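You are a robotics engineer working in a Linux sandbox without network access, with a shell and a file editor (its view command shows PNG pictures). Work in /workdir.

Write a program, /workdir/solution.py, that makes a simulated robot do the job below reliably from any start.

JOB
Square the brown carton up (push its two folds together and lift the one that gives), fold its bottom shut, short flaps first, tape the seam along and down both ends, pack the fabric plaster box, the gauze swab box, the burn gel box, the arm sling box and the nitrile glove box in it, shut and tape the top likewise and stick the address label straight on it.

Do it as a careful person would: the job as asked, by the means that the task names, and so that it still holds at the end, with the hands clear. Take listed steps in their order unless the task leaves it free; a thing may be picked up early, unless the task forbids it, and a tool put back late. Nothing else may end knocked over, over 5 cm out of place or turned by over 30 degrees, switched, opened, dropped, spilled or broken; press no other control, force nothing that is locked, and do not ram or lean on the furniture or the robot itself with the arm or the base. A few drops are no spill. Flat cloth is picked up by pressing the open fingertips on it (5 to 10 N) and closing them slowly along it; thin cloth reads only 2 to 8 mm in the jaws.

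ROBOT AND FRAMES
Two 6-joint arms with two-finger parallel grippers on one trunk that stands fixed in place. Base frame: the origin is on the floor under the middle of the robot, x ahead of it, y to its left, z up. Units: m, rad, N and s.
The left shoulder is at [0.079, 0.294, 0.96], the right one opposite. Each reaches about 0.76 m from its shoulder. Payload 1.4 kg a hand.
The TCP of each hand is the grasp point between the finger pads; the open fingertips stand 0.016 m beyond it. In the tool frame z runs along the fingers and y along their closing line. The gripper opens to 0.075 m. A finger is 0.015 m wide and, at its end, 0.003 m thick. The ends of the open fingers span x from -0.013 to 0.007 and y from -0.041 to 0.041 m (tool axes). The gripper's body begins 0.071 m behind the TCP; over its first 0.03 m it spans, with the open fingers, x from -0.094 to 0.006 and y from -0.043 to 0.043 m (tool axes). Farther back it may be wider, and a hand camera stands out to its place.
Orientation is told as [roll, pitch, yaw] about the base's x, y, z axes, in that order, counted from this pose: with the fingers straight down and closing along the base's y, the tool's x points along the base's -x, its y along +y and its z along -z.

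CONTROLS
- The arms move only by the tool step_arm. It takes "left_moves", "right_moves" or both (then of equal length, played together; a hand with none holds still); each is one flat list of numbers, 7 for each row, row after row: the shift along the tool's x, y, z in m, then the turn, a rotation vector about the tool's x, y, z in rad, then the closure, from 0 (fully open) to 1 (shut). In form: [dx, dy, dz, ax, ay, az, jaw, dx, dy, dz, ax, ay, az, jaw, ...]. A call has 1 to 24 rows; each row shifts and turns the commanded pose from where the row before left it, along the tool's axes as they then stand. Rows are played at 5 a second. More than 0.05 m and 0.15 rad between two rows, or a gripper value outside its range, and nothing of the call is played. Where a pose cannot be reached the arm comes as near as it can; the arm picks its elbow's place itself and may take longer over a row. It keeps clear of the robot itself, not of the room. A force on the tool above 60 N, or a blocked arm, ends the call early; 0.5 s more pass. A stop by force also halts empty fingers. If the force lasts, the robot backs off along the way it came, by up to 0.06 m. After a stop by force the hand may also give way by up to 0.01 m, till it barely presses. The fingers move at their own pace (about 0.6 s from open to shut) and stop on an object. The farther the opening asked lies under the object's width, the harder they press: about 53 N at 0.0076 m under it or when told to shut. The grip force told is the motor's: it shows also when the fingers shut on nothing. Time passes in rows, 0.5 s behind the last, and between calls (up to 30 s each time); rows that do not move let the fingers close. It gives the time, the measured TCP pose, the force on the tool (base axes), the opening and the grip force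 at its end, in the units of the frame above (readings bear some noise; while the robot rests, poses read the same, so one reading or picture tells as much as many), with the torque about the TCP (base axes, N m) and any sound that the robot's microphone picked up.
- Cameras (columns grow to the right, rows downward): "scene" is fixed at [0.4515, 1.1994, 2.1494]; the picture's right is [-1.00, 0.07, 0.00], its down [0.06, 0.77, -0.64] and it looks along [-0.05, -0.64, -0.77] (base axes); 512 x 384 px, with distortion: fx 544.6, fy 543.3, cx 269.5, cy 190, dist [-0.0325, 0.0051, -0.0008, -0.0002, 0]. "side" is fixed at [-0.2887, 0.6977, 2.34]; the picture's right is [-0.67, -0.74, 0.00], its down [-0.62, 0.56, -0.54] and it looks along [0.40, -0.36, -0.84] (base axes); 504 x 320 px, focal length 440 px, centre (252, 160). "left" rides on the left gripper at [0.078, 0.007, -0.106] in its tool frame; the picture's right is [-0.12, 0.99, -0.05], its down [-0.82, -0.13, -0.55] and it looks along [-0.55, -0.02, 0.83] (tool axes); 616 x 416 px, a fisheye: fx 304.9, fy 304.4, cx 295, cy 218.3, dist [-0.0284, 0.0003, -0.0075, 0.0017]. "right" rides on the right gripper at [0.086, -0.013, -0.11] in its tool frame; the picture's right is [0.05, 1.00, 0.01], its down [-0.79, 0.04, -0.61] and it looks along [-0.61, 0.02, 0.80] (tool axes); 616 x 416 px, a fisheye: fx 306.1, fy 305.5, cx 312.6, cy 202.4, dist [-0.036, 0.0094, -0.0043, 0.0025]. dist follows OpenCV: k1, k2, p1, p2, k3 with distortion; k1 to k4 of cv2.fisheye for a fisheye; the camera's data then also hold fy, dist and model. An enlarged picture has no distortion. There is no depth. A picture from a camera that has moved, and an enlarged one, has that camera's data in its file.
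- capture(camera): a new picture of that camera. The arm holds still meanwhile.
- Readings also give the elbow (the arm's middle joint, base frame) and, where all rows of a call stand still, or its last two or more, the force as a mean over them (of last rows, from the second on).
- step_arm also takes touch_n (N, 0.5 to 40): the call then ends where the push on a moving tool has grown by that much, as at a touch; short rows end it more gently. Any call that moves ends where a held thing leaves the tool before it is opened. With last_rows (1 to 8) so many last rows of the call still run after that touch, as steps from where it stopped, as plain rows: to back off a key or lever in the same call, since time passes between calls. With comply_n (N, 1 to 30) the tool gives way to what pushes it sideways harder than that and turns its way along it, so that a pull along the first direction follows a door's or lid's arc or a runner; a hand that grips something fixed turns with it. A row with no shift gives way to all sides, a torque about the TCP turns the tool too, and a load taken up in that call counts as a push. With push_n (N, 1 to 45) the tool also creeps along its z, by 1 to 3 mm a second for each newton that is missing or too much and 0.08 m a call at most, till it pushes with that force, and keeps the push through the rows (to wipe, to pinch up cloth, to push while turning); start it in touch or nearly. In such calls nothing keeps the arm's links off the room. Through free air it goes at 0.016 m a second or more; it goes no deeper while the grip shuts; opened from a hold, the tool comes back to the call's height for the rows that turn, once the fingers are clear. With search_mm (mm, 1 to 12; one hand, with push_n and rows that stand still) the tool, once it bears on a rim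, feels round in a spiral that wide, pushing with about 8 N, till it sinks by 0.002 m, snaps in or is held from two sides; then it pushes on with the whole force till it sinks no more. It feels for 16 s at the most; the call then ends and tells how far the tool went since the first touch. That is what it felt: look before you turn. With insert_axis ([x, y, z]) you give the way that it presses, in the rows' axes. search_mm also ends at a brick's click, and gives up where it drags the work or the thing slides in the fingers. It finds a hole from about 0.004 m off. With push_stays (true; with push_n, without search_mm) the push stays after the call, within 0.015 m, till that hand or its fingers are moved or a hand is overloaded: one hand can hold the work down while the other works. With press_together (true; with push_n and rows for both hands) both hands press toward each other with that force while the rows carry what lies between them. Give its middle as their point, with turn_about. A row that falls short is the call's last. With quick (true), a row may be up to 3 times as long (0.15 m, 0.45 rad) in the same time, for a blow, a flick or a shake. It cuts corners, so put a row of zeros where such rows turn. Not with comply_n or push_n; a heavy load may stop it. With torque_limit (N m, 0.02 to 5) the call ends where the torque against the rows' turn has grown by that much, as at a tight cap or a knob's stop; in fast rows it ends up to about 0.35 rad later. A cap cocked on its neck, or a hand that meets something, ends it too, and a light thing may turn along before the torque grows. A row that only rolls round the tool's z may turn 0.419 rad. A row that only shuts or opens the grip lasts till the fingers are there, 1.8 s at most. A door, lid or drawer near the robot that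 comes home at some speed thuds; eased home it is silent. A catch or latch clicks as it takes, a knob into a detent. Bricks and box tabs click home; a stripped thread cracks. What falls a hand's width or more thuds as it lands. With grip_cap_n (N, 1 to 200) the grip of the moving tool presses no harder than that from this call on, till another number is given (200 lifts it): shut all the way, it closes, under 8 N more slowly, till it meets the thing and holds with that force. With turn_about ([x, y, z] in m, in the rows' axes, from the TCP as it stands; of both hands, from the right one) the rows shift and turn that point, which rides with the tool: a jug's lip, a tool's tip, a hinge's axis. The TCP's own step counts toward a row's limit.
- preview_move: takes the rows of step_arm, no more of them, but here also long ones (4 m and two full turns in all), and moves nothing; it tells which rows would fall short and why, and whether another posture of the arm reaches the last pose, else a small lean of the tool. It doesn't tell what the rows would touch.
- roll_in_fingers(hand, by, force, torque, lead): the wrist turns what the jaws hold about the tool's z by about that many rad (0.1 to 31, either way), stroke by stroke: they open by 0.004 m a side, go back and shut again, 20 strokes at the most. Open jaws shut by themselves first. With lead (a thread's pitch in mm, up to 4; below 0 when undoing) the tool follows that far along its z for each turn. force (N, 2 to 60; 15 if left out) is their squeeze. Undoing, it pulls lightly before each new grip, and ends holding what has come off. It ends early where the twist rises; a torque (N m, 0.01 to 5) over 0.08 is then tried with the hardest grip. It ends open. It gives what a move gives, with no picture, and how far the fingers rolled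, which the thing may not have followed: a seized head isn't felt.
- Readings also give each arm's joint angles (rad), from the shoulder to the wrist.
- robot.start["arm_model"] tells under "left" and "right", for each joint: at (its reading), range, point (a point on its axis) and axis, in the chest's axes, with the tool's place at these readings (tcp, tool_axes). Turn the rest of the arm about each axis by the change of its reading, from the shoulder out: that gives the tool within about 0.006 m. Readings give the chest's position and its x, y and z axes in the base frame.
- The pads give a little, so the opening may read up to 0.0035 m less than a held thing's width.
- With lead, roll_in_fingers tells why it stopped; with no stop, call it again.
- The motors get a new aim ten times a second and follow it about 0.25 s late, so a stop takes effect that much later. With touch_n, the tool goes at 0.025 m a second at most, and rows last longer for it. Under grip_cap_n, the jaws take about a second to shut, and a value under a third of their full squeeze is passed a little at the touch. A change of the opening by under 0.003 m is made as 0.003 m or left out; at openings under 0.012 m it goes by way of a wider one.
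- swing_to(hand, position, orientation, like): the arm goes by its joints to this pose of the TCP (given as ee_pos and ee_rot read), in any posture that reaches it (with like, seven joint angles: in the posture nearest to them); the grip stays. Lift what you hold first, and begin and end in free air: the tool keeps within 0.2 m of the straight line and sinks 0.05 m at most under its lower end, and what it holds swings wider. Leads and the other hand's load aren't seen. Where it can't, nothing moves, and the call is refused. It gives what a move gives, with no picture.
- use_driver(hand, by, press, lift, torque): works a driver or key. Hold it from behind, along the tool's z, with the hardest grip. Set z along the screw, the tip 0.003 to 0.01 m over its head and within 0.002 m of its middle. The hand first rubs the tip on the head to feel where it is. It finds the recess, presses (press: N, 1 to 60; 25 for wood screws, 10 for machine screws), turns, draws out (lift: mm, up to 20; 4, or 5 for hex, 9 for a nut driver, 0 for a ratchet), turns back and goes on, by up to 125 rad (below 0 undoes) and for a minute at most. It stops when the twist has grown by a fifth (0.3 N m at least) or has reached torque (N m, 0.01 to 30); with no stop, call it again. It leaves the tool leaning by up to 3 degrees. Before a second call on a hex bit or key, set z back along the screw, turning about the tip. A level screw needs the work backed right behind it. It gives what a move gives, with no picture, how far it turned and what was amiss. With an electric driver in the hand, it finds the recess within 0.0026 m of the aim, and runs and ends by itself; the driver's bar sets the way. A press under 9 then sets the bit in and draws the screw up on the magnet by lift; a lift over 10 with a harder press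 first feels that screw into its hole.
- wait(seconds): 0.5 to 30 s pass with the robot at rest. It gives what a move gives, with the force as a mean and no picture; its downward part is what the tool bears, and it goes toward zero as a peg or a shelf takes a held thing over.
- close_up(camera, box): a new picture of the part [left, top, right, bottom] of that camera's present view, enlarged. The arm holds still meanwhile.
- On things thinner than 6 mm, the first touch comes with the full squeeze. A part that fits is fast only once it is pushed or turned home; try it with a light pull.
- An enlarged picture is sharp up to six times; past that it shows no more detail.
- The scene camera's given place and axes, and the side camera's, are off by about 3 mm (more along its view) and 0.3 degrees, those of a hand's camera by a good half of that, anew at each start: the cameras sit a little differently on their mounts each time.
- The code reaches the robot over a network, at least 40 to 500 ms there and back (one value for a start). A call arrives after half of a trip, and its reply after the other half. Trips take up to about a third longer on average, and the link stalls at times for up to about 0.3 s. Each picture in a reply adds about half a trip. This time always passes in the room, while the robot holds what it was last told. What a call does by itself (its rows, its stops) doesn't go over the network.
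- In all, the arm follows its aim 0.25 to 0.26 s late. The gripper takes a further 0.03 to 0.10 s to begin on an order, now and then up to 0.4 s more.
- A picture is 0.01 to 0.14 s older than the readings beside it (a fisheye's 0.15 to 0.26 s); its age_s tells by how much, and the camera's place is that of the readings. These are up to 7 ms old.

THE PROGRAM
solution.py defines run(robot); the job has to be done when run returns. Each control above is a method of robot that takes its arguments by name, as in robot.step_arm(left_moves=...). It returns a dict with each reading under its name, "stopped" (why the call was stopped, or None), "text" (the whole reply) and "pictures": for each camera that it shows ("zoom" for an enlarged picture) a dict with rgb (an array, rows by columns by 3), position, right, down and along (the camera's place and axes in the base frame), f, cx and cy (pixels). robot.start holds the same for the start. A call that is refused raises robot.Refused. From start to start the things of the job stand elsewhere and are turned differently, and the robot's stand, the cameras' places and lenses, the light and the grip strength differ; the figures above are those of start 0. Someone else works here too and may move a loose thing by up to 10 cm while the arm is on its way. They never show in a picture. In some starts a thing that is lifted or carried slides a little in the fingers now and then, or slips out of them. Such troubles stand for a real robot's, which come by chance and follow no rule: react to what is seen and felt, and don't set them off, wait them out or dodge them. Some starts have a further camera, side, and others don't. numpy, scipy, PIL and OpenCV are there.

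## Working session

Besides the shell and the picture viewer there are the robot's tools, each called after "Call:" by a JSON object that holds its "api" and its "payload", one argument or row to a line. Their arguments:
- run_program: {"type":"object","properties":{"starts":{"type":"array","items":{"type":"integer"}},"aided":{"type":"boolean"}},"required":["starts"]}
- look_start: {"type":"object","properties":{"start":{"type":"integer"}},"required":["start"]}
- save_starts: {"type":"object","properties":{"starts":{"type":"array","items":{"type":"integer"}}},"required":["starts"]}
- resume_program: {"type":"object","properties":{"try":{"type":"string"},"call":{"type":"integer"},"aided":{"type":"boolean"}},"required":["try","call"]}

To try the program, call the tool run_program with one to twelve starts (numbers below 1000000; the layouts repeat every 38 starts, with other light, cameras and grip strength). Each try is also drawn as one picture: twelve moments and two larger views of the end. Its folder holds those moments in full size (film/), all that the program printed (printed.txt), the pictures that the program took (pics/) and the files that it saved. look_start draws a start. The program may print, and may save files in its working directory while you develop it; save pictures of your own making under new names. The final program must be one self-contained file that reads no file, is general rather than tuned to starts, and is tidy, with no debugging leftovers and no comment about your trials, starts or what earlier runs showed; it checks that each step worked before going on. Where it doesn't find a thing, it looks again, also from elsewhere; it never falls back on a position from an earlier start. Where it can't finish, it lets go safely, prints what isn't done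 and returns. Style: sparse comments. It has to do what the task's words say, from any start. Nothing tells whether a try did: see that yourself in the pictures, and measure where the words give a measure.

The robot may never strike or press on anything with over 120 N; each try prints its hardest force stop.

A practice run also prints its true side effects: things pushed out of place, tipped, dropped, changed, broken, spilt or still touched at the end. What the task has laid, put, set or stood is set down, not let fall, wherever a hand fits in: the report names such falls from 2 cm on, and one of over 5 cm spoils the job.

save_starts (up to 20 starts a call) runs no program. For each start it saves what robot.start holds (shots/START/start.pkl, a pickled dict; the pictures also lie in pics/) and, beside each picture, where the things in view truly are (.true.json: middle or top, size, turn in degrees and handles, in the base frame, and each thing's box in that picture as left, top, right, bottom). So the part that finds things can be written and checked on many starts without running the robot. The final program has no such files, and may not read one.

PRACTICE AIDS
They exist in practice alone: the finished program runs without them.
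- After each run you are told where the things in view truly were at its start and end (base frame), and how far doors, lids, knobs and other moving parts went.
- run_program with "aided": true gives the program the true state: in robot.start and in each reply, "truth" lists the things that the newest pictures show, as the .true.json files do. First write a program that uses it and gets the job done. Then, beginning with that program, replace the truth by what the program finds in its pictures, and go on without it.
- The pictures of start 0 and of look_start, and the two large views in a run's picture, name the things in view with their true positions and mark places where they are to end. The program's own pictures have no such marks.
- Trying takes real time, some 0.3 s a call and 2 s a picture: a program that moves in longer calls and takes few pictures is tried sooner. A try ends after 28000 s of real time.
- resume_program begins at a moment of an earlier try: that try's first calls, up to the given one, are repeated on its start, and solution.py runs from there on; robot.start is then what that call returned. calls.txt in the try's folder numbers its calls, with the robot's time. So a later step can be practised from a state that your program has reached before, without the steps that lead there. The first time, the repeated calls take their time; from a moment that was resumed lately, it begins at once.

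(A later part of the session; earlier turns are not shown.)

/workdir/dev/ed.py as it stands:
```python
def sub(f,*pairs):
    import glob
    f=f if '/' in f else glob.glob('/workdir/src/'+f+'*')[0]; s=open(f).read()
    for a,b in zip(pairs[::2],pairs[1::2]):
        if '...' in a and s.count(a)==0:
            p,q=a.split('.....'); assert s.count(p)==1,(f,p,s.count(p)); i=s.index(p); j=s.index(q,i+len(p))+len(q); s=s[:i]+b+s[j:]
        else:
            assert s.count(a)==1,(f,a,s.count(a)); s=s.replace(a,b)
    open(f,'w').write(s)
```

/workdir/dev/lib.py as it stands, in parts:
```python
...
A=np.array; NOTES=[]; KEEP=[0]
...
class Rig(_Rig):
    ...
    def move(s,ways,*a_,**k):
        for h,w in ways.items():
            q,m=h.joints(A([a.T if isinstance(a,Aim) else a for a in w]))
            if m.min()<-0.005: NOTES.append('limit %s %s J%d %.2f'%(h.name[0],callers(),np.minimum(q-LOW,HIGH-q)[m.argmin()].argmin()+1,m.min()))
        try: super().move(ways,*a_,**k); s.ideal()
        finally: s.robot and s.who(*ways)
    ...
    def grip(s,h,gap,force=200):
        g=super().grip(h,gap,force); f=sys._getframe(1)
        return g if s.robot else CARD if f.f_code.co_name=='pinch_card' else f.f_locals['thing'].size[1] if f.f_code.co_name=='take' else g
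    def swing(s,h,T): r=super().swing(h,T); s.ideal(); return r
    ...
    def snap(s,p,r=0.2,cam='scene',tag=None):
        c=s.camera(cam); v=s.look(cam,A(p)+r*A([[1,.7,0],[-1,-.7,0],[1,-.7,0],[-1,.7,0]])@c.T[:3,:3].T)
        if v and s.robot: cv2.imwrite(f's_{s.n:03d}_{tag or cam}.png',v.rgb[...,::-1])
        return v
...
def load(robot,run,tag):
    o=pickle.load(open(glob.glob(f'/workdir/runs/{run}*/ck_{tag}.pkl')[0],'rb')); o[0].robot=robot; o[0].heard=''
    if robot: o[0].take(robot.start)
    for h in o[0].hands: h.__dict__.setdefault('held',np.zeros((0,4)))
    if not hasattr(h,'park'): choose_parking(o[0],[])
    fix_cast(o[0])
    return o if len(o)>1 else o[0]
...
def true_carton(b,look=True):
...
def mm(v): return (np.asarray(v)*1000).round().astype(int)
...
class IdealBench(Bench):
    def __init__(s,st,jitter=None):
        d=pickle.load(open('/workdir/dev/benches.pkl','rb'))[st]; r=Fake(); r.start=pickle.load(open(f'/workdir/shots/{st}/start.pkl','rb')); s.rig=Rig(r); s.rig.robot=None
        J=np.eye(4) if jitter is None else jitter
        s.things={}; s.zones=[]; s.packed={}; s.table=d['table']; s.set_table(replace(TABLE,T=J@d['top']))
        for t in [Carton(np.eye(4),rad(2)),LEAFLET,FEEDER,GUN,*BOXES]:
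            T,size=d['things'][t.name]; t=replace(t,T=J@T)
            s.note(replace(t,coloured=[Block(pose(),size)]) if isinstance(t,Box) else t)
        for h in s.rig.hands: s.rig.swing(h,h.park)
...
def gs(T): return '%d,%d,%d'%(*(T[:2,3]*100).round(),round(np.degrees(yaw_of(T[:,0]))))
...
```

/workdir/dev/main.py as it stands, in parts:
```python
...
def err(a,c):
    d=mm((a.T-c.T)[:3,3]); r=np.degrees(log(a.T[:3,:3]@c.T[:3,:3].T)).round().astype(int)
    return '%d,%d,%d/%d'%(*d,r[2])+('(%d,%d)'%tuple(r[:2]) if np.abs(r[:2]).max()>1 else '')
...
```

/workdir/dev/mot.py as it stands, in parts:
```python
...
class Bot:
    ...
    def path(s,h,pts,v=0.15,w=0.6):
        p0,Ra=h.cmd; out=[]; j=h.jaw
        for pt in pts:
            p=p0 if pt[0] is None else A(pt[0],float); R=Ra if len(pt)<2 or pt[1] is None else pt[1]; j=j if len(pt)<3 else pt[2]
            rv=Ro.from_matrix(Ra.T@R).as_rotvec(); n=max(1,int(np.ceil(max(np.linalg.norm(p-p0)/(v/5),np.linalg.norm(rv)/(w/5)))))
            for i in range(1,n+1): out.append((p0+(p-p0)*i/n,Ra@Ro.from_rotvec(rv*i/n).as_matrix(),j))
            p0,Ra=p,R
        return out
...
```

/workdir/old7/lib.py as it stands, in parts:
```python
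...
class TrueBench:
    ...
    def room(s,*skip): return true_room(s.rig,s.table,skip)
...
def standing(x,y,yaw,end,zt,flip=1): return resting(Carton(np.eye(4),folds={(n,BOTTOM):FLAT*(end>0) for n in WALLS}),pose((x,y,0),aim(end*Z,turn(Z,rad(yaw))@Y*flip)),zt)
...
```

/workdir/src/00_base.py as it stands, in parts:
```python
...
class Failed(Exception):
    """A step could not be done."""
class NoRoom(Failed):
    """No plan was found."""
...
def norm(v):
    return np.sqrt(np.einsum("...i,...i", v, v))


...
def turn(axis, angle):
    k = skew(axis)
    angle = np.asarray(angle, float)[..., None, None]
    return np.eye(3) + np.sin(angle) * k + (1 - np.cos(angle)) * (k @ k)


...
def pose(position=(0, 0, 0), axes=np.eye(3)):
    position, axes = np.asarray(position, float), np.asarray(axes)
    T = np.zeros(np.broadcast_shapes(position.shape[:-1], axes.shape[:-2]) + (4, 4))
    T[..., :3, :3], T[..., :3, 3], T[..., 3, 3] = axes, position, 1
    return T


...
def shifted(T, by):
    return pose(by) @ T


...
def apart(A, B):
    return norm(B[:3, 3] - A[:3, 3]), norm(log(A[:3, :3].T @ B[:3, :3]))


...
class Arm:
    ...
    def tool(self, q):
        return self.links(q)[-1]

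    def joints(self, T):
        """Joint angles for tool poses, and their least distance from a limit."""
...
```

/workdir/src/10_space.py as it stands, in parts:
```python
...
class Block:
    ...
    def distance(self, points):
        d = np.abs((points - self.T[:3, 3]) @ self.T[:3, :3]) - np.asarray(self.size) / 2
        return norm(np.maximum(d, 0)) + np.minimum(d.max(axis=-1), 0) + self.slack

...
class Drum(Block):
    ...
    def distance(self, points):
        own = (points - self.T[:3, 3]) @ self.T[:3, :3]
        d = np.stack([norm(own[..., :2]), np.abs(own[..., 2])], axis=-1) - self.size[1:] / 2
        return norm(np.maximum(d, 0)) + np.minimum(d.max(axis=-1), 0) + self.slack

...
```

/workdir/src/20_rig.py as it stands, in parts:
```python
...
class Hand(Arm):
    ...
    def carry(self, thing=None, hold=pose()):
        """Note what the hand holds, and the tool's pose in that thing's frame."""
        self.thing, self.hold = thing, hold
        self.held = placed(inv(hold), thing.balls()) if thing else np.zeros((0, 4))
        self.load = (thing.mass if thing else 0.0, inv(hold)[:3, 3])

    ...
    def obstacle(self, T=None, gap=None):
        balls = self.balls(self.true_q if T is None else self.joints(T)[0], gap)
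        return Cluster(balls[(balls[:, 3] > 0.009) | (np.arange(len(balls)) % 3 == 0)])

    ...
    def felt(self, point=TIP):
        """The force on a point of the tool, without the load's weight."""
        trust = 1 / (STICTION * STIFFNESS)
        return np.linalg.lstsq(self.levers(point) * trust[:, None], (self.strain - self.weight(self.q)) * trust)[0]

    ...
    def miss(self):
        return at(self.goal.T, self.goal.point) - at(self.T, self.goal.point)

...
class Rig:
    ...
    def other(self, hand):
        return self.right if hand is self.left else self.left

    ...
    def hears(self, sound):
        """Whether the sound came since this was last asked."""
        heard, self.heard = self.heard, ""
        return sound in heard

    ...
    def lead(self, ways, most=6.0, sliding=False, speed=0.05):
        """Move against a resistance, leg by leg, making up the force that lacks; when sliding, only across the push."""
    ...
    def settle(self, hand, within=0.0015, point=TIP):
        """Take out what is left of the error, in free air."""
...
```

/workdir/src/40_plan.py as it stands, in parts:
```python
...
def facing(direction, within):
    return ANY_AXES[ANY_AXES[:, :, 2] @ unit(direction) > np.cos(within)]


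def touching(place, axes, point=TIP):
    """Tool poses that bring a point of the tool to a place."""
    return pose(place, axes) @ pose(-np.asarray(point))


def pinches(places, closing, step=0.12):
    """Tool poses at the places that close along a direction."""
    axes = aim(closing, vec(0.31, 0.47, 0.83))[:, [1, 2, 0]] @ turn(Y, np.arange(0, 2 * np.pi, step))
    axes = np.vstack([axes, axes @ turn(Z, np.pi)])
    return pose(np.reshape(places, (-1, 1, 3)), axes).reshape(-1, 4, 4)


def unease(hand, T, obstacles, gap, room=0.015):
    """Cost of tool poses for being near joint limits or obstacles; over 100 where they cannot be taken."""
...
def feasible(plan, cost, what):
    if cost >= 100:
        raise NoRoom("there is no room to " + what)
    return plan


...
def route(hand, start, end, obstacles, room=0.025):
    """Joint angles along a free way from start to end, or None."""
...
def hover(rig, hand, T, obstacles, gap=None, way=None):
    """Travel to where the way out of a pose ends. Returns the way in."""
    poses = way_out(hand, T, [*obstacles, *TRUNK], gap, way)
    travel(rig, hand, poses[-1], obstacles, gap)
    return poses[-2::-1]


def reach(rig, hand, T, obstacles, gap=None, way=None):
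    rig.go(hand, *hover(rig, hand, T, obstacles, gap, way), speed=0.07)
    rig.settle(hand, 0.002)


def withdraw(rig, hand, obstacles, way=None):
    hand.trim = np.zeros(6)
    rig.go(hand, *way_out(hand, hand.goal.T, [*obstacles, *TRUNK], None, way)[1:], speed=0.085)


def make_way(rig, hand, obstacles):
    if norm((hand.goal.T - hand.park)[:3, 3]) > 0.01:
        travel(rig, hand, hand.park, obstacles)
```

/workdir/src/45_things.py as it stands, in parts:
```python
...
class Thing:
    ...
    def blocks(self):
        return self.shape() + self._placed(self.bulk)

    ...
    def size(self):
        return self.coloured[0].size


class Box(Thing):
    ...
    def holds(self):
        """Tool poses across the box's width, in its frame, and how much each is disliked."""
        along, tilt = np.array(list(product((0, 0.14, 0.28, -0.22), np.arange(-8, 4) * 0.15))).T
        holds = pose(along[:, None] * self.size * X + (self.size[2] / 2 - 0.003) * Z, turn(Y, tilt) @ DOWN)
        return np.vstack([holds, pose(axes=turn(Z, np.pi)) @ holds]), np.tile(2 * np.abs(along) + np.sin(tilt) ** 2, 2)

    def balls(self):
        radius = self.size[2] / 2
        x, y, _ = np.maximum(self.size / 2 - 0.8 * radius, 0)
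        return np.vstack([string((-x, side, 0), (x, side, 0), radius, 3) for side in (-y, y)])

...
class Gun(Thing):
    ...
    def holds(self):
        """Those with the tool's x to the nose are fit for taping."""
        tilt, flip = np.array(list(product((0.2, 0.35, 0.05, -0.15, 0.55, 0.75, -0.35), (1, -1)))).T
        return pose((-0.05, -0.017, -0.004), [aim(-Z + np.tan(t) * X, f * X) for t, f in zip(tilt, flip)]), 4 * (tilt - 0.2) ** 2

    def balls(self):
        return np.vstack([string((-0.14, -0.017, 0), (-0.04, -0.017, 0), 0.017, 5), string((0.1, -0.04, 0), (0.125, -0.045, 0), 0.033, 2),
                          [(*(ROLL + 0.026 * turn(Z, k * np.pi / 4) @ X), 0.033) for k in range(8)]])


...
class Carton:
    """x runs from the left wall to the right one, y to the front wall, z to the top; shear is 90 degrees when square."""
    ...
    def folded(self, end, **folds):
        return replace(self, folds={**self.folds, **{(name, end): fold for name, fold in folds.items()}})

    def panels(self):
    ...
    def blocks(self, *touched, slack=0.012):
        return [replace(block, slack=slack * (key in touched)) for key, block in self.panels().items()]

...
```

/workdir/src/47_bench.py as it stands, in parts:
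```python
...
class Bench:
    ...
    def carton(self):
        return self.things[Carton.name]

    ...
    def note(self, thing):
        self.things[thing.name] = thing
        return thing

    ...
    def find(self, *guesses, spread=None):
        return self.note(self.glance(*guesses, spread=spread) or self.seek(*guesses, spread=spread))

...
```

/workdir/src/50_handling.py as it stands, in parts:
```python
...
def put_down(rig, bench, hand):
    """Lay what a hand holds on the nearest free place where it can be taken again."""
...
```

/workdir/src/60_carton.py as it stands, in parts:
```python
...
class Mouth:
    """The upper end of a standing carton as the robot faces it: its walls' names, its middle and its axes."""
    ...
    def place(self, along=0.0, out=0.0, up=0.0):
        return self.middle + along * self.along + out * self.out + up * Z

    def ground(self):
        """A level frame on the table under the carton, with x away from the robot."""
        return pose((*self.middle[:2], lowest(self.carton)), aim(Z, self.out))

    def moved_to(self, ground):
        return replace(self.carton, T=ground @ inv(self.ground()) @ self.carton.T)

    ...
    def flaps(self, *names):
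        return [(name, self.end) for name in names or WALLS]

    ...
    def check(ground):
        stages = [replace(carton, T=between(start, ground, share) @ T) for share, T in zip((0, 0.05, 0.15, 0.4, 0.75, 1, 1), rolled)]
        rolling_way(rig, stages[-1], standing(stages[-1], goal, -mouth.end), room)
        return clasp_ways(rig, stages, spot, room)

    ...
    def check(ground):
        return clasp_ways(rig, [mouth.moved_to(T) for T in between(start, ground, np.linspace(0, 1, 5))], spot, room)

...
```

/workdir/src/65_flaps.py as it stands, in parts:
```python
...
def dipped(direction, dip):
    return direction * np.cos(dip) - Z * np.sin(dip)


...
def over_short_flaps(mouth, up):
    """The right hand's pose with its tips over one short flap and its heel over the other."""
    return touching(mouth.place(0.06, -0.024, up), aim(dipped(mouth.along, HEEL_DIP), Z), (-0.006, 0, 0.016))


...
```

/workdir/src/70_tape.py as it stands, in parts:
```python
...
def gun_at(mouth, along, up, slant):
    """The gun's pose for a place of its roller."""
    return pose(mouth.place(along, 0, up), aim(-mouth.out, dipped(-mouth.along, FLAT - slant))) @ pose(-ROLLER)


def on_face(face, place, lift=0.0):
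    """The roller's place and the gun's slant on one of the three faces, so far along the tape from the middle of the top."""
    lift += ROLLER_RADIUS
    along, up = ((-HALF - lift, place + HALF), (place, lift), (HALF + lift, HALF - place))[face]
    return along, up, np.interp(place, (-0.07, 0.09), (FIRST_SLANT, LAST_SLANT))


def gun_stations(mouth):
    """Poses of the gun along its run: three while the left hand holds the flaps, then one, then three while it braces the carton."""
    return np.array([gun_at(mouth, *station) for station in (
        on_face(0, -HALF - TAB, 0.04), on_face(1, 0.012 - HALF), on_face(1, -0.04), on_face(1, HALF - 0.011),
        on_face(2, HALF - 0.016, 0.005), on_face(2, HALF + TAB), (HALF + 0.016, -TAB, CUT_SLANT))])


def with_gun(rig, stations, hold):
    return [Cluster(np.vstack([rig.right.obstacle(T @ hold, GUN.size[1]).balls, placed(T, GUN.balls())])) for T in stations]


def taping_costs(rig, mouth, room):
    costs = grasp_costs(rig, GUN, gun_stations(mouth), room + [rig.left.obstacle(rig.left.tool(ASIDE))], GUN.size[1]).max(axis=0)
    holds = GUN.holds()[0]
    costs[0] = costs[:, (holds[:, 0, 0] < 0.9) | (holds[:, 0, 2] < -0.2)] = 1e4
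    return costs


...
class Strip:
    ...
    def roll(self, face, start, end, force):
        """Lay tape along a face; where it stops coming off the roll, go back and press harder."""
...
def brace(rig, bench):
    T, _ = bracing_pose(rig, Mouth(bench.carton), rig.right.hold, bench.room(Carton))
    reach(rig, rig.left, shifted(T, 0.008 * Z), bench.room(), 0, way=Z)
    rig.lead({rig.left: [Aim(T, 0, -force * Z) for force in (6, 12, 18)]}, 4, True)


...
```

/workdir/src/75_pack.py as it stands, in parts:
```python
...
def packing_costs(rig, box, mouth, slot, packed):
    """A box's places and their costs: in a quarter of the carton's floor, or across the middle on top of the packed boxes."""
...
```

```bash
cd /workdir && cat > dev/t2.py <<'E'
from lib import *
for st in (38,43,45,57,60,71):
    b,w,lay=load(None,'087_start%d'%st,'0')
    for end in (-1,1):
        m=Mouth(standing(Carton(pose()).folded(BOTTOM, **dict.fromkeys(WALLS, FLAT * (end == TOP))), lay.taping[end], end)); m=Mouth(m.folded(FLAT,FLAT,FLAT))
        c=taping_costs(b,m,lay.fixed)[1]; hold=GUN.holds()[0][c.argmin()]
        S=A([gun_at(m,*s) for s in (on_face(2,HALF+.01,.002),on_face(2,HALF+TAB),(HALF+.016,-TAB,rad(36)))])
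        obs=lay.fixed+TRUNK+with_gun(b,S,hold)+m.carton.blocks(*m.flaps(),*WALLS,slack=.025)
        out=[]
        for fam in (0,1):
          axes=facing(-Z,1.15); n=np.abs(axes[:,2]); axes=axes[(n[:,0]<.65)&(n[:,0]<n[:,1:].max(1))]
          if fam: axes=(turn(Z,np.arange(0,6.28,.15))[:,None]@DOWN@turn(Y,rad(A([-40,-30,-20,0,20,30,40])))).reshape(-1,3,3)
          for o in ((.01,.025,.04),(.04,.055))[fam]:
            T=np.vstack([touching(m.place(al,o,.002),axes) for al in (0,.03,.06,.085)])
            cost=unease(b.left,T,obs,.05*fam,.025); k=cost.argmin()
            out.append('%d:'%(o*1000)+('%.1f a%d %s'%(cost[k],k//len(axes)*3,(T[k,:3,2]@np.c_[m.out,m.along,Z]).round(1))+(' y%.1f'%abs(T[k,:3,1]@m.out) if fam else '') if cost[k]<100 else '-'))
        print(st,end,gs(m.ground()),' | '.join(out))
E
dev/py t2.py | sed 's/0\././g; s/  */ /g'
```

```text
38 -1 44,0,45 10:- | 25:2.7 a9 [-.6 -.7 -.5] | 40:1.5 a9 [-.4 -.8 -.5] | 40:2.9 a9 [-.5 -.4 -.8] y.7 | 55:1.9 a9 [-.4 -.5 -.8] y.8
38 1 46,-1,45 10:1.7 a0 [-.4 -.5 -.8] | 25:.6 a6 [-.6 -.7 -.5] | 40:.1 a9 [-.6 -.7 -.5] | 40:.7 a0 [-.2 -.6 -.8] y1.0 | 55:.5 a6 [-.5 -.4 -.8] y.7
43 -1 36,3,50 10:- | 25:- | 40:- | 40:- | 55:-
43 1 41,-8,30 10:4.1 a6 [-.6 -.7 -.5] | 25:1.4 a9 [-.6 -.7 -.5] | 40:.8 a9 [-.5 -.6 -.6] | 40:2.8 a9 [-.5 -.4 -.8] y.6 | 55:1.0 a9 [-.4 -.5 -.8] y.7
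45 -1 44,-9,40 10:1.5 a6 [-.7 -.6 -.5] | 25:.3 a9 [-.7 -.6 -.5] | 40:.1 a9 [-.5 -.7 -.5] | 40:1.6 a6 [-.5 -.4 -.8] y.6 | 55:.7 a9 [-.6 -.3 -.8] y.5
45 1 43,-14,25 10:- | 25:1.7 a6 [-.5 -.7 -.5] | 40:.2 a9 [-.5 -.7 -.5] | 40:2.7 a6 [-.5 -.4 -.8] y.7 | 55:.9 a9 [-.5 -.4 -.8] y.7
57 -1 35,-8,35 10:2.6 a6 [-.6 -.6 -.5] | 25:1.0 a9 [-.6 -.6 -.5] | 40:.3 a9 [-.5 -.8 -.5] | 40:2.6 a6 [-.5 -.4 -.8] y.7 | 55:1.0 a9 [-.5 -.4 -.8] y.7
57 1 38,-17,15 10:- | 25:2.6 a9 [-.4 -.4 -.8] | 40:1.4 a9 [-.4 -.8 -.5] | 40:3.6 a9 [-.5 -.5 -.8] y.7 | 55:2.0 a9 [-.4 -.5 -.8] y.8
60 -1 40,-13,25 10:- | 25:2.1 a9 [-.5 -.7 -.5] | 40:.9 a9 [-.5 -.7 -.5] | 40:3.3 a9 [-.5 -.4 -.8] y.7 | 55:1.8 a9 [-.4 -.5 -.8] y.8
60 1 40,-16,20 10:3.4 a9 [-.6 -.6 -.5] | 25:1.9 a9 [-.5 -.4 -.8] | 40:.5 a9 [-.5 -.8 -.5] | 40:2.8 a9 [-.5 -.4 -.8] y.6 | 55:1.2 a9 [-.4 -.5 -.8] y.8
71 -1 41,-9,35 10:2.6 a6 [-.6 -.6 -.5] | 25:1.0 a9 [-.6 -.6 -.5] | 40:.3 a9 [-.5 -.8 -.5] | 40:2.5 a6 [-.5 -.4 -.8] y.7 | 55:.9 a9 [-.5 -.4 -.8] y.7
71 1 41,-11,25 10:- | 25:1.7 a6 [-.5 -.7 -.5] | 40:.4 a9 [-.5 -.7 -.5] | 40:3.2 a9 [-.5 -.4 -.8] y.7 | 55:1.6 a6 [-.4 -.5 -.8] y.8
```

```bash
cd /workdir && cat > /tmp/e.py <<'E'
import sys; sys.path.insert(0,'/workdir/dev')
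from ed import sub
sub('20','''            before = {hand: (hand.order, hand.goal) for hand in ways}
''','''            before = {hand: (hand.order, hand.goal) for hand in ways}
            gripped = {hand: hand.gap for hand in ways if hand.goal.gap == 0 and hand.gap > 0.001}
''',
'''                self._stopped_in([before] + batch)
                raise Failed("a move was stopped: %s" % stopped)
.....step[hand][1].gap)
''','''                done = first + self._stopped_in([before] + batch)
                if "held thing" not in stopped or any(hand.gap < 0.6 * gap for hand, gap in gripped.items()):
                    raise Failed("a move was stopped: %s" % stopped)
                return self.move({hand: [step[hand][1] for step in steps[min(done, len(steps) - 1):]] for hand in ways},
                                 speed, spin, **options)

    def _stopped_in(self, steps):
        """Take the measured poses as the commanded ones. Returns the number of the step that was reached."""
        k = np.argmin([sum(np.dot(apart(hand.told, order), (1, 0.1)) + abs(hand.gap - goal.gap) for hand, (order, goal) in step.items())
                       for step in steps])
        for hand, (_, goal) in steps[k].items():
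            hand.order, hand.heading, hand.adrift = hand.told, np.zeros(6), True
            hand.goal = Aim(hand.T, goal.gap)
        return k
''')
sub('40','''def touching(''','''def clinging(lean):
    """Tool axes whose fingertips do not slip on a level face, as the fingers' smooth front edges do."""
    axes = facing(-Z, lean)
    return axes[np.abs(axes[:, 2, 0]) < 0.5]


def touching(''',
'''def passes(check, *arguments):
    try:
        check(*arguments)
    except NoRoom:''','''def passes(check, *arguments, but=NoRoom):
    try:
        check(*arguments)
    except but:''')
sub('50','touching(place, facing(-Z, lean))','touching(place, clinging(lean))','.argmax()], 4, 1.3)','.argmax()], 4, 1.15)',
'''    rig.move({hand: [hand.T] for hand in rig.hands}, 0.04)
.....        make_way(rig, hand, bench.room())
''','''    def loosen(hand):
        if hand.thing and hand.gap < 0.5 * hand.thing.size[1]:
            bench.note(replace(hand.thing, T=shifted(hand.thing.T, (hand.T - hand.thing.T)[:3, 3] * (1, 1, 0))))
            hand.carry()
        if not hand.thing and hand.busy:
            rig.grip(hand, min(hand.gap + 0.03, OPEN_WIDTH))
        withdraw(rig, hand, bench.room() + [rig.other(hand).obstacle()], way=Z if hand.thing else 0.3 * Z - hand.T[:3, 2])

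    def park(hand):
        if hand.thing:
            put_down(rig, bench, hand)
        make_way(rig, hand, bench.room())

    passes(rig.move, {hand: [hand.T] for hand in rig.hands}, 0.04, but=Failed)
    for _ in range(3):
        hands = sorted(rig.hands, key=lambda hand: hand.thing is not None)
        if all([passes(step, hand, but=Failed) for step, hand in product((loosen, park), hands)]):
            return
''')
sub('65','SHANK, HEEL_DIP = vec(-0.008, 0, -0.004), rad(48)','SHANK = vec(-0.008, 0, -0.004)',
'def edge_way(hand, mouth, folds, obstacles):','def edge_way(hand, mouth, folds, obstacles, askew=0.36):',
'max(fold - 0.7, 0)), 0.36), SHANK)','max(fold - 0.7, 0)), askew), SHANK)',
'''    """The right hand's pose with its tips over one short flap and its heel over the other."""
.....[costs[:, k] < 100]
''','''    """The right hand's pose with its tips over one short flap, its heel over the other and its wrist away from the far flap."""
    axes = turn(mouth.along, rad(-10)) @ turn(Z, rad(-9)) @ aim(dipped(mouth.along, rad(51)), Z)
    return touching(mouth.place(0.06, -0.005, up), axes, (-0.006, 0, 0.016))


def far_flap_way(rig, mouth, room):
    """Poses of the left hand as it folds the far flap in a pinch, beside the right hand."""
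    left, right = rig.hands
    folds = np.maximum(FAR_FOLDS, mouth.fold(mouth.far))
    swept = [mouth.folded(FLAT, 0, fold).panels()[mouth.far, mouth.end] for fold in FAR_FOLDS[:3]]
    holding = np.array([over_short_flaps(mouth, up) for up in (-0.007, 0.05)])
    feasible(None, unease(right, holding, room + TRUNK + swept, 0).max(), "hold the short flaps")
    flaps = mouth.carton.flap(mouth.far, mouth.end, folds)[0]
    holds = inv(flaps[0]) @ pinches(at(flaps[0], 0.058 * Z) + 0.095 * mouth.along, flaps[0, :3, 1], 0.06)
    costs = np.array([unease(left, flap @ holds, [*room, *TRUNK, right.obstacle(over_short_flaps(mouth, 0.07 * (fold > 0.8)), 0),
                                                  *mouth.folded(1.8, 0, fold).blocks(*mouth.flaps(mouth.far))], CARD)
                      for flap, fold in zip(flaps, folds)])
    k = np.argmin(costs[:5].sum(axis=0) + np.minimum(costs[5:], 8).sum(axis=0))
    return feasible(flaps @ holds[k], costs[:5, k].max(), "take hold of the far flap")[costs[:, k] < 100]
''',
'''    reach(rig, right, over_short_flaps(mouth, 0.035), bench.room(), 0, way=Z)
    rig.go(right, Aim(over_short_flaps(mouth, -0.011), 0, -1.5 * Z), speed=0.04)
''','''    if max(mouth.fold(mouth.near), mouth.fold(mouth.far)) < 0.5:
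        reach(rig, right, over_short_flaps(mouth, 0.035), bench.room(), 0, way=Z)
        rig.go(right, Aim(over_short_flaps(mouth, -0.007), 0, -1.5 * Z), speed=0.04)
''',
'''    aims = edge_way(right, mouth, NEAR_FOLDS, room + [left.obstacle()])
    reach(rig, right, shifted(aims[0].T, 0.012 * Z), bench.room(), way=Z)
''','''    plan = right, mouth, NEAR_FOLDS, room + [left.obstacle()]
    aims = edge_way(*plan) if passes(edge_way, *plan) else edge_way(*plan, 0.6)
    reach(rig, right, shifted(aims[0].T, 0.012 * Z), bench.room(), 0, way=Z)
''')
sub('70','''    """Poses of the gun along its run: three.....CUT_SLANT))])
''','''    """Poses of the gun along its run: three while the left hand holds the flaps, then one, then three while it braces the carton."""
    return np.array([gun_at(mouth, *station) for station in (
        on_face(0, -HALF - TAB, 0.04), on_face(1, 0.012 - HALF), on_face(1, -0.04), (HALF + 0.008, 0.016, LAST_SLANT),
        on_face(2, HALF + 0.01, 0.004), on_face(2, HALF + TAB), (HALF + 0.016, -TAB, CUT_SLANT + 0.07))])
''',
'''    """Where the left hand can press the carton.....cost.min()

''','''    """Where the left hand can pin the carton: out of the gun's way, but so near its line that the carton does not swing round."""
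    spots, axes = np.array(list(product((0.02, 0.055, 0.085), (0.015, 0.025, 0.035)))), clinging(1.15)
    T = np.vstack([touching(mouth.place(*spot, 0.002), axes) for spot in spots])
    obstacles = room + TRUNK + with_gun(rig, gun_stations(mouth)[4:], hold) + mouth.carton.blocks(*mouth.flaps())
    cost = unease(rig.left, T, obstacles, 0, 0.025) + np.repeat(60 * (spots[:, 1] - 0.015), len(axes))
    return feasible(T[cost.argmin()], cost.min(), "hold the carton"), cost.min()

''',
'''    rig.lead({rig.left: [Aim(T, 0, -force * Z) for force in (6, 12, 18)]}, 4, True)
''','''    rig.go(rig.left, T, Aim(T, 0, -14 * Z), speed=0.04)
''',
'''    brace(rig, bench)
    strip.hover(strip.on(1, HALF - 0.011, lift=0.004), strip.aim(HALF + 0.008, 0.016, LAST_SLANT),
                strip.aim(HALF + 0.017, 0.006, LAST_SLANT), strip.on(2, HALF + 0.01, lift=0.004))
''','''    strip.hover(strip.on(1, HALF - 0.011, lift=0.004), strip.aim(HALF + 0.008, 0.016, LAST_SLANT),
                strip.aim(HALF + 0.019, 0.006, LAST_SLANT), strip.on(2, HALF + 0.01, lift=0.006))
    brace(rig, bench)
''')
E
python3 /tmp/e.py; cat > dev/t1.py <<'E'
from lib import *
for run,k in (('087_start57','17'),('087_start71','17'),('087_start38','7')):
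    b,w,lay=load(None,run,k)
    l,r=b.hands; m=Mouth(w.carton); F=inv(pose(m.middle,np.c_[m.out,m.along,Z]))
    T=over_short_flaps(m,-.007); q=r.joints(T)[0]; B=r.balls(q,0); out=[]
    for f in rad(A([0,15,25,35,45])):
        p=m.folded(FLAT,0,f).panels()[m.far,m.end]; d=p.distance(B[:,:3])-B[:,3]; out.append((mm(d[:95].min()),mm(d[95:].min())))
    p=m.folded(FLAT,0,0).panels()[m.near,m.end]; d=p.distance(B[:,:3])-B[:,3]
    print(q[3:].round(2),A(out).tolist(),'near',mm(d.min()),mm(at(F@T,[(-.1,y,-.07) for y in (-.043,0,.043)])).tolist(),passes(check_flaps,b,m,w.room(Carton)))
T=touching(m.place(0.06, -0.024, -.011), aim(dipped(m.along, rad(48)), Z), (-0.006, 0, 0.016)); print(mm(at(F@T,(-.1,0,-.07))))
E
dev/py t1.py
cat > solution.py <<'E'
import os,sys
for k in ("OMP_NUM_THREADS","OPENBLAS_NUM_THREADS"): os.environ[k]="1"
sys.path.insert(0,"/workdir/dev")
from main import *
def run(robot):
    b,w,s=load(robot,"091_start38","brace"); L=b.left
    for n in range(2):
        brace(b,w); T=L.goal.T
        s.mouth=m=Mouth(w.find(w.carton)); s.off=np.zeros(3); s.hover(s.on(2, HALF + 0.012, lift=0.004))
        c0=true_carton(b); txt=''
        for f in np.arange(2,8,.75):
            b.go(b.right,s.on(2,HALF+.012,f),speed=.03); e=b.right.miss@m.along
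            txt+=' %.1f:%d'%(b.right.felt(s.roller)@m.along,(e-s.off@m.along)*1000); s.off-=.7*e*m.along
            if e>.012: break
        c=true_carton(b); print(mm((at(T,TIP)-m.middle)@np.c_[m.out,m.along]),T[2,:3].round(2),L.felt().round(1),txt,err(c,c0))
        b.snap(m.place(),.2)
        s.off*=0; s.hover(s.on(2, HALF + 0.012, lift=0.008)); b.go(L,T); b.go(L,shifted(T,.015*Z+.01*m.out)); w.find(w.carton)
E
```

```text
[ 0.33 -0.7   1.6 ] [[56, 31], [37, 21], [25, 19], [13, 23], [4, 30]] near 0 [[-68, -59, -10], [-26, -66, -3], [16, -72, 4]] True
[ 0.43 -0.71  1.59] [[56, 31], [37, 20], [25, 19], [13, 22], [4, 29]] near 0 [[-68, -59, -10], [-26, -66, -3], [16, -72, 4]] True
[ 0.51 -0.63  1.91] [[56, 44], [37, 35], [25, 34], [13, 37], [4, 39]] near 0 [[-68, -59, -10], [-26, -66, -3], [16, -72, 4]] True
[-24 -67 -10]
```

Call:
{"api": "resume_program", "payload": {
  "try": "091_start38",
  "call": 400,
  "aided": true
}}

```text
start 38: the program crashed; ended at 780 s after 40 calls; force stops 0; side effects: rc gun is still touched; picture: runs/094_start38/film.png
truly, at the start (base frame, m): brown carton middle [0.415, 0.091, 0.74], turned -69.0 degrees; fabric plaster box middle [0.446, 0.379, 0.75], turned -99.0 degrees; brown carton inside top [0.373, 0.074, 0.817], turned -69.0 degrees; gauze swab box middle [0.354, 0.388, 0.756], turned 35.0 degrees; burn gel box middle [0.478, -0.474, 0.752], turned 118.0 degrees; arm sling box middle [0.714, -0.366, 0.752], turned 98.0 degrees; nitrile glove box middle [0.36, 0.313, 0.753], turned -158.0 degrees; address label middle [0.546, 0.411, 0.813], turned -58.0 degrees; brown carton left bottom flap middle [0.323, 0.093, 0.747], turned to 0.0 degrees (shut 90.0, open 0.0); brown carton left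 wall middle [0.402, 0.124, 0.747], turned to 2.0 degrees (shut 90.0, open 0.0); brown carton left top flap middle [0.481, 0.155, 0.747], turned to 0.0 degrees (shut 90.0, open 0.0); brown carton front bottom flap middle [0.332, 0.059, 0.74], turned to 0.0 degrees (shut 90.0, open 0.0); brown carton front top flap middle [0.498, 0.123, 0.74], turned to 0.0 degrees (shut 90.0, open 0.0); brown carton right bottom flap middle [0.403, -0.112, 0.741], turned to -0.0 degrees (shut 90.0, open 0.0); label feeder middle [0.576, 0.43, 0.775], turned -58.0 degrees; red tape gun middle [0.559, -0.209, 0.767], turned -37.0 degrees
truly, at the end (base frame, m): brown carton middle [0.504, 0.098, 0.864], turned 165.0 degrees; fabric plaster box middle [0.446, 0.379, 0.75], turned -99.0 degrees; brown carton inside top [0.485, 0.024, 0.909], turned 165.0 degrees; gauze swab box middle [0.354, 0.388, 0.756], turned 35.0 degrees; burn gel box middle [0.478, -0.474, 0.752], turned 118.0 degrees; arm sling box middle [0.731, -0.3, 0.752], turned 99.0 degrees; nitrile glove box middle [0.36, 0.313, 0.753], turned -158.0 degrees; address label middle [0.546, 0.411, 0.813], turned -58.0 degrees; brown carton front bottom flap middle [0.494, 0.061, 0.915], turned to 90.3 degrees (shut 90.0, open 0.0); red tape gun middle [0.287, 0.15, 1.024], turned -45.0 degrees; brown carton right bottom flap middle [0.41, 0.042, 0.911], turned to 90.0 degrees (shut 90.0, open 0.0); brown carton back bottom flap middle [0.469, -0.012, 0.915], turned to 90.2 degrees (shut 90.0, open 0.0); brown carton right wall middle [0.373, 0.053, 0.864], turned to 87.5 degrees (shut 90.0, open 0.0); brown carton left bottom flap middle [0.553, 0.008, 0.911], turned to 90.0 degrees (shut 90.0, open 0.0); brown carton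 left wall middle [0.59, -0.004, 0.864], turned to 87.5 degrees (shut 90.0, open 0.0); brown carton front top flap middle [0.504, 0.098, 0.775], turned to 0.4 degrees (shut 90.0, open 0.0)
truly, parts that move: brown carton left bottom flap turns from 90 (shut) to 0 (open) degrees: 0 at the start, 0 to 90 on the way, 90 at the end; brown carton left wall turns from 90 (shut) to 0 (open) degrees: 2 at the start, 2 to 87.5 on the way, 87.5 at the end; brown carton left top flap turns from 90 (shut) to 0 (open) degrees: 0 at the start, 0 to 0 on the way, 0 at the end; brown carton front bottom flap turns from 90 (shut) to 0 (open) degrees: 0 at the start, 0 to 90.3 on the way, 90.3 at the end; brown carton front top flap turns from 90 (shut) to 0 (open) degrees: 0 at the start, 0 to 0.4 on the way, 0.4 at the end; brown carton right bottom flap turns from 90 (shut) to 0 (open) degrees: -0 at the start, -0 to 90 on the way, 90 at the end; brown carton right wall turns from 90 (shut) to 0 (open) degrees: 87.5 at the start, 87.5 to 87.5 on the way, 87.5 at the end; brown carton back bottom flap turns from 90 (shut) to 0 (open) degrees: 90.3 at the start, 90.2 to 90.3 on the way, 90.2 at the end
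[25 85] [-0.33 -0.83 -0.45] [ 4.2 -2.7 14.1]  1.5:2 2.0:4 3.2:4 3.9:4 4.1:6 4.7:10 4.7:21 5.6:36 59,31,0/29
Traceback (most recent call last):
  File "solution.py", line 8, in run
    brace(b,w); T=L.goal.T
    ~~~~~^^^^^
  File "/workdir/src/70_tape.py", line 136, in brace
    reach(rig, rig.left, shifted(T, 0.008 * Z), bench.room(), 0, way=Z)
    ~~~~~^^^^^^^^^^^^^^^^^^^^^^^^^^^^^^^^^^^^^^^^^^^^^^^^^^^^^^^^^^^^^^
  File "/workdir/src/40_plan.py", line 174, in reach
    rig.go(hand, *hover(rig, hand, T, obstacles, gap, way), speed=0.07)
                  ~~~~~^^^^^^^^^^^^^^^^^^^^^^^^^^^^^^^^^^^
  File "/workdir/src/40_plan.py", line 169, in hover
    travel(rig, hand, poses[-1], obstacles, gap)
    ~~~~~~^^^^^^^^^^^^^^^^^^^^^^^^^^^^^^^^^^^^^^
  File "/workdir/src/40_plan.py", line 146, in travel
    rig.go(hand, *hand.tool(way[:0:-3][::-1]), speed=0.15 if hand.thing else 0.22, spin=0.7)
    ~~~~~~^^^^^^^^^^^^^^^^^^^^^^^^^^^^^^^^^^^^^^^^^^^^^^^^^^^^^^^^^^^^^^^^^^^^^^^^^^^^^^^^^^
  File "/workdir/src/20_rig.py", line 213, in go
    self.move({hand: aims}, **how)
    ~~~~~~~~~^^^^^^^^^^^^^^^^^^^^^
  File "/workdir/dev/lib.py", line 57, in move
    try: super().move(ways,*a_,**k); s.ideal()
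         ~~~~~~~~~~~~^^^^^^^^^^^^^^
  File "/workdir/src/20_rig.py", line 199, in move
    raise Failed("a move was stopped: %s" % stopped)
lib.Failed: a move was stopped: a pose was out of reach
```

```bash
cd /workdir && grep TEXT runs/094_start38/log.txt runs/092_start38/log.txt | cut -c1-250; cat > /tmp/e.py <<'E'
import sys; sys.path.insert(0,'/workdir/dev')
from ed import sub
sub('70','''    """Where the left hand can pin the carton.....cost.min()

''','''    """Where the left hand can pin the carton down with both fingertips, beside the gun."""
    spots = np.array(list(product((0, 0.03, 0.055, 0.08), (0.03, 0.04, 0.05))))
    axes = (turn(Z, np.arange(40) * np.pi / 20)[:, None] @ DOWN @ turn(Y, rad(vec(-39, -30, -20, 0, 20, 30, 38)))).reshape(-1, 3, 3)
    T = np.vstack([touching(mouth.place(*spot, 0.002), axes) for spot in spots])
    obstacles = room + TRUNK + with_gun(rig, gun_stations(mouth)[4:], hold) + mouth.carton.blocks(*mouth.flaps())
    out = np.repeat(spots[:, 1], len(axes))
    cost = unease(rig.left, T, obstacles, STRADDLE, 0.025) + 20 * (out - 0.03) + 100 * (out + STRADDLE / 2 * np.abs(T[:, :3, 1] @ mouth.out) > 0.071)
    return feasible(T[cost.argmin()], cost.min(), "hold the carton"), cost.min()

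''','TAB = 0.05','TAB, STRADDLE = 0.05, 0.05',
'''bench.room(), 0, way=Z)
    rig.go(rig.left, T, Aim(T, 0, -14 * Z), speed=0.04)
''','''bench.room() + [rig.right.obstacle()], STRADDLE)
    rig.lead({rig.left: [Aim(T, None, -force * Z) for force in (3, 12, 20)]}, 3, True)
''',
'''    def hover(self, *aims):.....        return self.rig.hears("rip")
''','''    def go(self, *aims, speed=0.03):
        """Where the left hand bears on the carton, it takes up the roller's sideways push."""
        ways, left = {self.hand: aims}, self.rig.left
        if left.goal.push.any():
            ways[left] = [replace(left.goal, push=left.goal.push - (goal.push - self.hand.goal.push) * (0.8, 0.8, 0)) for goal in aims]
        self.rig.move(ways, speed, 0.3)

    def hover(self, *aims):
        self.extra = np.zeros(3)
        self.go(*[replace(goal, push=self.extra) for goal in (self.hand.goal, *aims)], speed=0.04)
        self.rig.settle(self.hand, 0.002, self.roller)

    def press(self, face, place, force):
        """Roll to a place; tells whether tape came off the roll."""
        normal = self.normals[face]
        self.go(self.on(face, place, force))
        lacking = self.hand.lacking()
        self.extra = self.extra + 0.5 * (lacking - normal * (lacking @ normal))
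        self.extra *= 2.5 / max(norm(self.extra), 2.5)
        self.off = self.off - 0.7 * normal * (self.hand.miss @ normal)
        if norm(self.off) > 0.03:
            raise Failed("the carton gives way to the roller")
        return self.rig.hears("rip")
''',
'''            self.rig.go(self.hand, self.aim(HALF + ROLLER_RADIUS, -TAB, slant, -force * self.mouth.along), speed=0.03, spin=0.3)
''','''            self.go(self.aim(HALF + ROLLER_RADIUS, -TAB, slant, -force * self.mouth.along))
''')
E
python3 /tmp/e.py; sed -i 's/for n in range(2)/for n in range(1)/; s/b.go(b.right,s.on(2,HALF+.012,f),speed=.03)/s.go(s.on(2,HALF+.012,f))/; s/np.arange(2,8,.75)/np.arange(2,13,1)/' solution.py
```

```text
runs/094_start38/log.txt:440 TEXT travel:146<hover:169<reach:174 left hand OOR: row 11 (row 11: the arm would meet the other arm; short by 0.004 m and 0.017 rad)
runs/092_start38/log.txt:528 TEXT hover:79 right hand OOR: row 1 (row 1: the arm would meet the other arm; short by 0.009 m and 0.035 rad)
runs/092_start38/log.txt:549 TEXT  left hand OOR: row 5 (row 5: the arm would meet the other arm; short by 0.007 m and 0.017 rad)
runs/092_start38/log.txt:550 TEXT  left hand OOR: row 1 (row 1: the arm would meet the other arm; short by 0.009 m and 0.035 rad)
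runs/092_start38/log.txt:551 TEXT  left hand OOR: row 1 (row 1: the arm would meet the other arm; short by 0.01 m and 0.035 rad)
```

Call:
{"api": "resume_program", "payload": {
  "try": "091_start38",
  "call": 400,
  "aided": true
}}

```text
start 38: the program ran to its end; ended at 775 s after 37 calls; force stops 0; side effects: rc gun is still touched; picture: runs/095_start38/film.png
truly, at the start (base frame, m): brown carton middle [0.415, 0.091, 0.74], turned -69.0 degrees; fabric plaster box middle [0.446, 0.379, 0.75], turned -99.0 degrees; brown carton inside top [0.373, 0.074, 0.817], turned -69.0 degrees; gauze swab box middle [0.354, 0.388, 0.756], turned 35.0 degrees; burn gel box middle [0.478, -0.474, 0.752], turned 118.0 degrees; arm sling box middle [0.714, -0.366, 0.752], turned 98.0 degrees; nitrile glove box middle [0.36, 0.313, 0.753], turned -158.0 degrees; address label middle [0.546, 0.411, 0.813], turned -58.0 degrees; brown carton left bottom flap middle [0.323, 0.093, 0.747], turned to 0.0 degrees (shut 90.0, open 0.0); brown carton left wall middle [0.402, 0.124, 0.747], turned to 2.0 degrees (shut 90.0, open 0.0); brown carton left top flap middle [0.481, 0.155, 0.747], turned to 0.0 degrees (shut 90.0, open 0.0); brown carton front bottom flap middle [0.332, 0.059, 0.74], turned to 0.0 degrees (shut 90.0, open 0.0); brown carton front top flap middle [0.498, 0.123, 0.74], turned to 0.0 degrees (shut 90.0, open 0.0); brown carton right bottom flap middle [0.403, -0.112, 0.741], turned to -0.0 degrees (shut 90.0, open 0.0); label feeder middle [0.576, 0.43, 0.775], turned -58.0 degrees; red tape gun middle [0.559, -0.209, 0.767], turned -37.0 degrees
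truly, at the end (base frame, m): brown carton middle [0.515, 0.091, 0.864], turned 174.0 degrees; fabric plaster box middle [0.446, 0.379, 0.75], turned -99.0 degrees; brown carton inside top [0.507, 0.014, 0.909], turned 174.0 degrees; gauze swab box middle [0.354, 0.388, 0.756], turned 35.0 degrees; burn gel box middle [0.478, -0.474, 0.752], turned 118.0 degrees; arm sling box middle [0.731, -0.3, 0.752], turned 99.0 degrees; nitrile glove box middle [0.36, 0.313, 0.753], turned -158.0 degrees; address label middle [0.546, 0.411, 0.813], turned -58.0 degrees; red tape gun middle [0.29, 0.146, 1.023], turned -44.0 degrees; brown carton right bottom flap middle [0.43, 0.021, 0.911], turned to 90.0 degrees (shut 90.0, open 0.0); brown carton front bottom flap middle [0.511, 0.053, 0.915], turned to 90.3 degrees (shut 90.0, open 0.0); brown carton right wall middle [0.393, 0.026, 0.864], turned to 87.5 degrees (shut 90.0, open 0.0); brown carton back bottom flap middle [0.496, -0.024, 0.915], turned to 90.2 degrees (shut 90.0, open 0.0); brown carton right top flap middle [0.393, 0.027, 0.779], turned to -0.0 degrees (shut 90.0, open 0.0); brown carton left bottom flap middle [0.577, 0.008, 0.911], turned to 90.0 degrees (shut 90.0, open 0.0); brown carton back wall middle [0.492, -0.061, 0.864], turned to 92.5 degrees (shut 90.0, open 0.0)
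truly, parts that move: brown carton left bottom flap turns from 90 (shut) to 0 (open) degrees: 0 at the start, 0 to 90 on the way, 90 at the end; brown carton left wall turns from 90 (shut) to 0 (open) degrees: 2 at the start, 2 to 2 on the way, 2 at the end; brown carton left top flap turns from 90 (shut) to 0 (open) degrees: 0 at the start, 0 to 0 on the way, 0 at the end; brown carton front bottom flap turns from 90 (shut) to 0 (open) degrees: 0 at the start, 0 to 90.3 on the way, 90.3 at the end; brown carton front top flap turns from 90 (shut) to 0 (open) degrees: 0 at the start, -1.4 to 1.5 on the way, -1.4 at the end; brown carton right bottom flap turns from 90 (shut) to 0 (open) degrees: -0 at the start, -0 to 90 on the way, 90 at the end; brown carton right wall turns from 90 (shut) to 0 (open) degrees: 87.5 at the start, 87.5 to 87.5 on the way, 87.5 at the end; brown carton back bottom flap turns from 90 (shut) to 0 (open) degrees: 90.3 at the start, 90.2 to 90.3 on the way, 90.2 at the end
[39 86] [ 0.5  -0.   -0.87] [ 7.9 -5.2 21. ]  2.2:1 3.0:1 3.9:2 4.9:2 5.9:2 6.9:2 7.7:3 2.1:73 62,28,0/36
```

```bash
cd /workdir && cat > /tmp/e.py <<'E'
import sys; sys.path.insert(0,'/workdir/dev')
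from ed import sub
sub('70','force + 1.2 * tries','force + (0.7, 1.2, 0.7)[face] * tries','3 + 1.5 * k) for k in range(6)]','3 + 0.8 * k) for k in range(7)]','(3, 12, 20)]','(3, 12, 22)]')
sub('00','''class Moved(Failed):''','''class Balked(Failed):
    """The robot cut a move short to keep clear of itself."""


class Moved(Failed):''')
sub('20','''                    stopped = stopped or (norm(hand.miss) > 0.012 and "a pose was out of reach")
''','''                    if norm(hand.miss) > 0.012 and not stopped:
                        self._stopped_in([{hand: batch[-1][hand]}])
                        raise Balked("a pose was out of reach")
''')
sub('40','''    start = np.clip(hand.joints(hand.goal.T)[0], LOW, HIGH)
.....        rig.swing(hand, T)
''','''    for room in (0.025, 0.04, 0.05):
        way = route(hand, np.clip(hand.joints(hand.goal.T)[0], LOW, HIGH), hand.joints(T)[0], obstacles, room)
        if way is None:
            break
        hand.trim = np.zeros(6)
        if hand.adrift:
            rig.swing(hand, hand.goal.T)
        try:
            rig.go(hand, *hand.tool(way[:0:-3][::-1]), speed=0.15 if hand.thing else 0.22, spin=0.7)
        except Balked:
            continue
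        if hand.adrift:
            rig.swing(hand, T)
        return
    raise NoRoom("the %s arm finds no free way" % hand.name)
''')
E
python3 /tmp/e.py; cat dev/t_dry.py; timeout 500 dev/py t_dry.py '[22,5]'
```

```text
from lib import *
def g(T): return '%d,%d,%d'%(*(T[:2,3]*100).round(),round(np.degrees(yaw_of(T[:,0]))))
def dry(st,upto=99,J=None):
    w=IdealBench(st,J); b=w.rig; t0=time.time(); NOTES.clear(); out=''; words='layout'; lay_=None
    try:
        bring_within_reach(b,w); lay_=Layout(b,w); out=' '.join(g(T) for T in (lay_.folding[-1],lay_.taping[-1],lay_.folding[1],lay_.taping[1],lay_.rest))+' sh%s'%mm((inv(w.carton.T)@lay_.squaring.T)[[0,2],3])
        for k,(words,step) in enumerate(steps_of(b,w,lay_)[:upto]):
            pickle.dump((b,w,lay_,k),open(f'/tmp/dry_{st}.pkl','wb')); step()
        res='OK'; out=out[out.index('sh'):].replace('sh[0 0]','')
    except Failed as e: res='FAIL %s: %s @%s'%(words,str(e).replace('there is no room to ','NR '),where(e))+(' '+tried())*('choose_ground' in where(e))
    print(st,out,res,b.n,'%ds'%(time.time()-t0),*sorted(set(n.split('<')[0]+n[-9:] for n in NOTES))[:3],flush=True)
if __name__=='__main__':
    from multiprocessing import Pool
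    with Pool(2) as p: p.starmap(dry,[(st,int(sys.argv[2]) if len(sys.argv)>2 else 99) for st in eval(sys.argv[1])],1)
22 43,-9,25 43,-13,45 43,-19,10 41,-19,30 42,-57,30 sh[0 0] FAIL pack the boxes: NR lay down the burn gel box @bring:124<pack_one:34 290 29s limit r take:49 J4 -0.03
5  OK 598 70s
```

```bash
cd /workdir && cat > dev/t1.py <<'E'
from lib import *
b,w,lay,k=pickle.load(open('/tmp/dry_22.pkl','rb')); print(w.packed.keys())
for x,y,yaw in ((.43,-.19,10),(.40,-.19,5),(.43,-.15,10),(.46,-.12,15),(.5,0,30),(.5,-.05,20),(.36,-.19,5),(.34,-.1,25),(.36,.03,35),(.45,.05,30)):
    m=Mouth(Mouth(w.carton).moved_to(pose((x,y,w.table),turn(Z,rad(yaw)))))
    print(x,y,yaw,*['%s%s'%(bx.name[0],A([min(packing_costs(b,bx,m,s,[])[1].min(),99) for s in QUARTERS]+[packing_costs(b,bx,m,ON_TOP,BOXES[:1])[1].min().clip(0,99)]).astype(int)) for bx in BOXES])
E
dev/py t1.py
```

```text
dict_keys([(-1, 1), (1, 1), (1, -1)])
0.43 -0.19 10 n[4 3 7 2 2] a[ 5  3 99  2  2] b[3 3 7 2 1] f[ 4  3 99  3  3] g[5 2 4 2 1]
0.4 -0.19 5 n[3 3 4 3 2] a[3 3 6 3 2] b[2 3 5 2 1] f[ 3  3 99  3  3] g[4 3 4 2 1]
0.43 -0.15 10 n[3 2 5 3 2] a[3 3 6 3 2] b[2 2 6 2 1] f[ 3  3 99  3  3] g[3 3 4 2 1]
0.46 -0.12 15 n[3 2 7 3 2] a[3 3 7 3 2] b[2 2 7 2 1] f[ 3  2 99  3  3] g[3 2 4 2 1]
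0.5 0 30 n[2 2 7 2 3] a[ 2  3 99  2  4] b[ 1  1 99  2  3] f[2 2 5 3 3] g[ 3  2 99  2  2]
0.5 -0.05 20 n[2 2 7 3 2] a[2 3 7 3 3] b[1 1 7 2 2] f[ 2  2 99  3  4] g[3 2 4 2 1]
0.36 -0.19 5 n[2 3 4 3 2] a[3 3 4 3 2] b[2 2 4 2 1] f[3 2 7 2 3] g[3 3 4 2 1]
0.34 -0.1 25 n[2 2 5 3 2] a[2 2 5 3 2] b[1 1 7 2 1] f[2 2 5 3 2] g[3 3 4 2 1]
0.36 0.03 35 n[2 2 4 3 2] a[2 2 5 3 2] b[1 1 6 2 1] f[2 2 5 3 2] g[3 3 4 2 1]
0.45 0.05 30 n[2 2 5 3 2] a[2 2 7 3 2] b[1 1 6 2 1] f[2 2 5 3 3] g[3 2 4 2 1]
```

```bash
cd /workdir && cat > dev/t1.py <<'E'
from lib import *
b,w,lay,k=pickle.load(open('/tmp/dry_22.pkl','rb')); m=Mouth(w.carton); print(gs(m.ground()),folds(m.carton))
F=inv(pose(m.middle,np.c_[m.out,m.along,Z]))
for s,x in w.packed.items(): print(s,x.name,mm((F@x.T)[:3,3]),mm(x.size))
for bx in w.boxes: print(bx.name,mm(bx.size),[packing_costs(b,bx,m,(-1,-1),p)[1].min().round(1) for p in ([],w.packed.values())])
E
dev/py t1.py
```

```text
43,-19,10 sh=88 bb=90 fb=90 lb=90 rb=90
(-1, 1) arm sling box [ 32 -48 -75] [78 51 29]
(1, 1) fabric plaster box [ 32  50 -77] [83 49 25]
(1, -1) gauze swab box [-32  43 -62] [68 52 37]
nitrile glove box [78 47 31] [np.float64(5.0), np.float64(106.3)]
burn gel box [92 33 29] [np.float64(3.2), np.float64(107.6)]
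```

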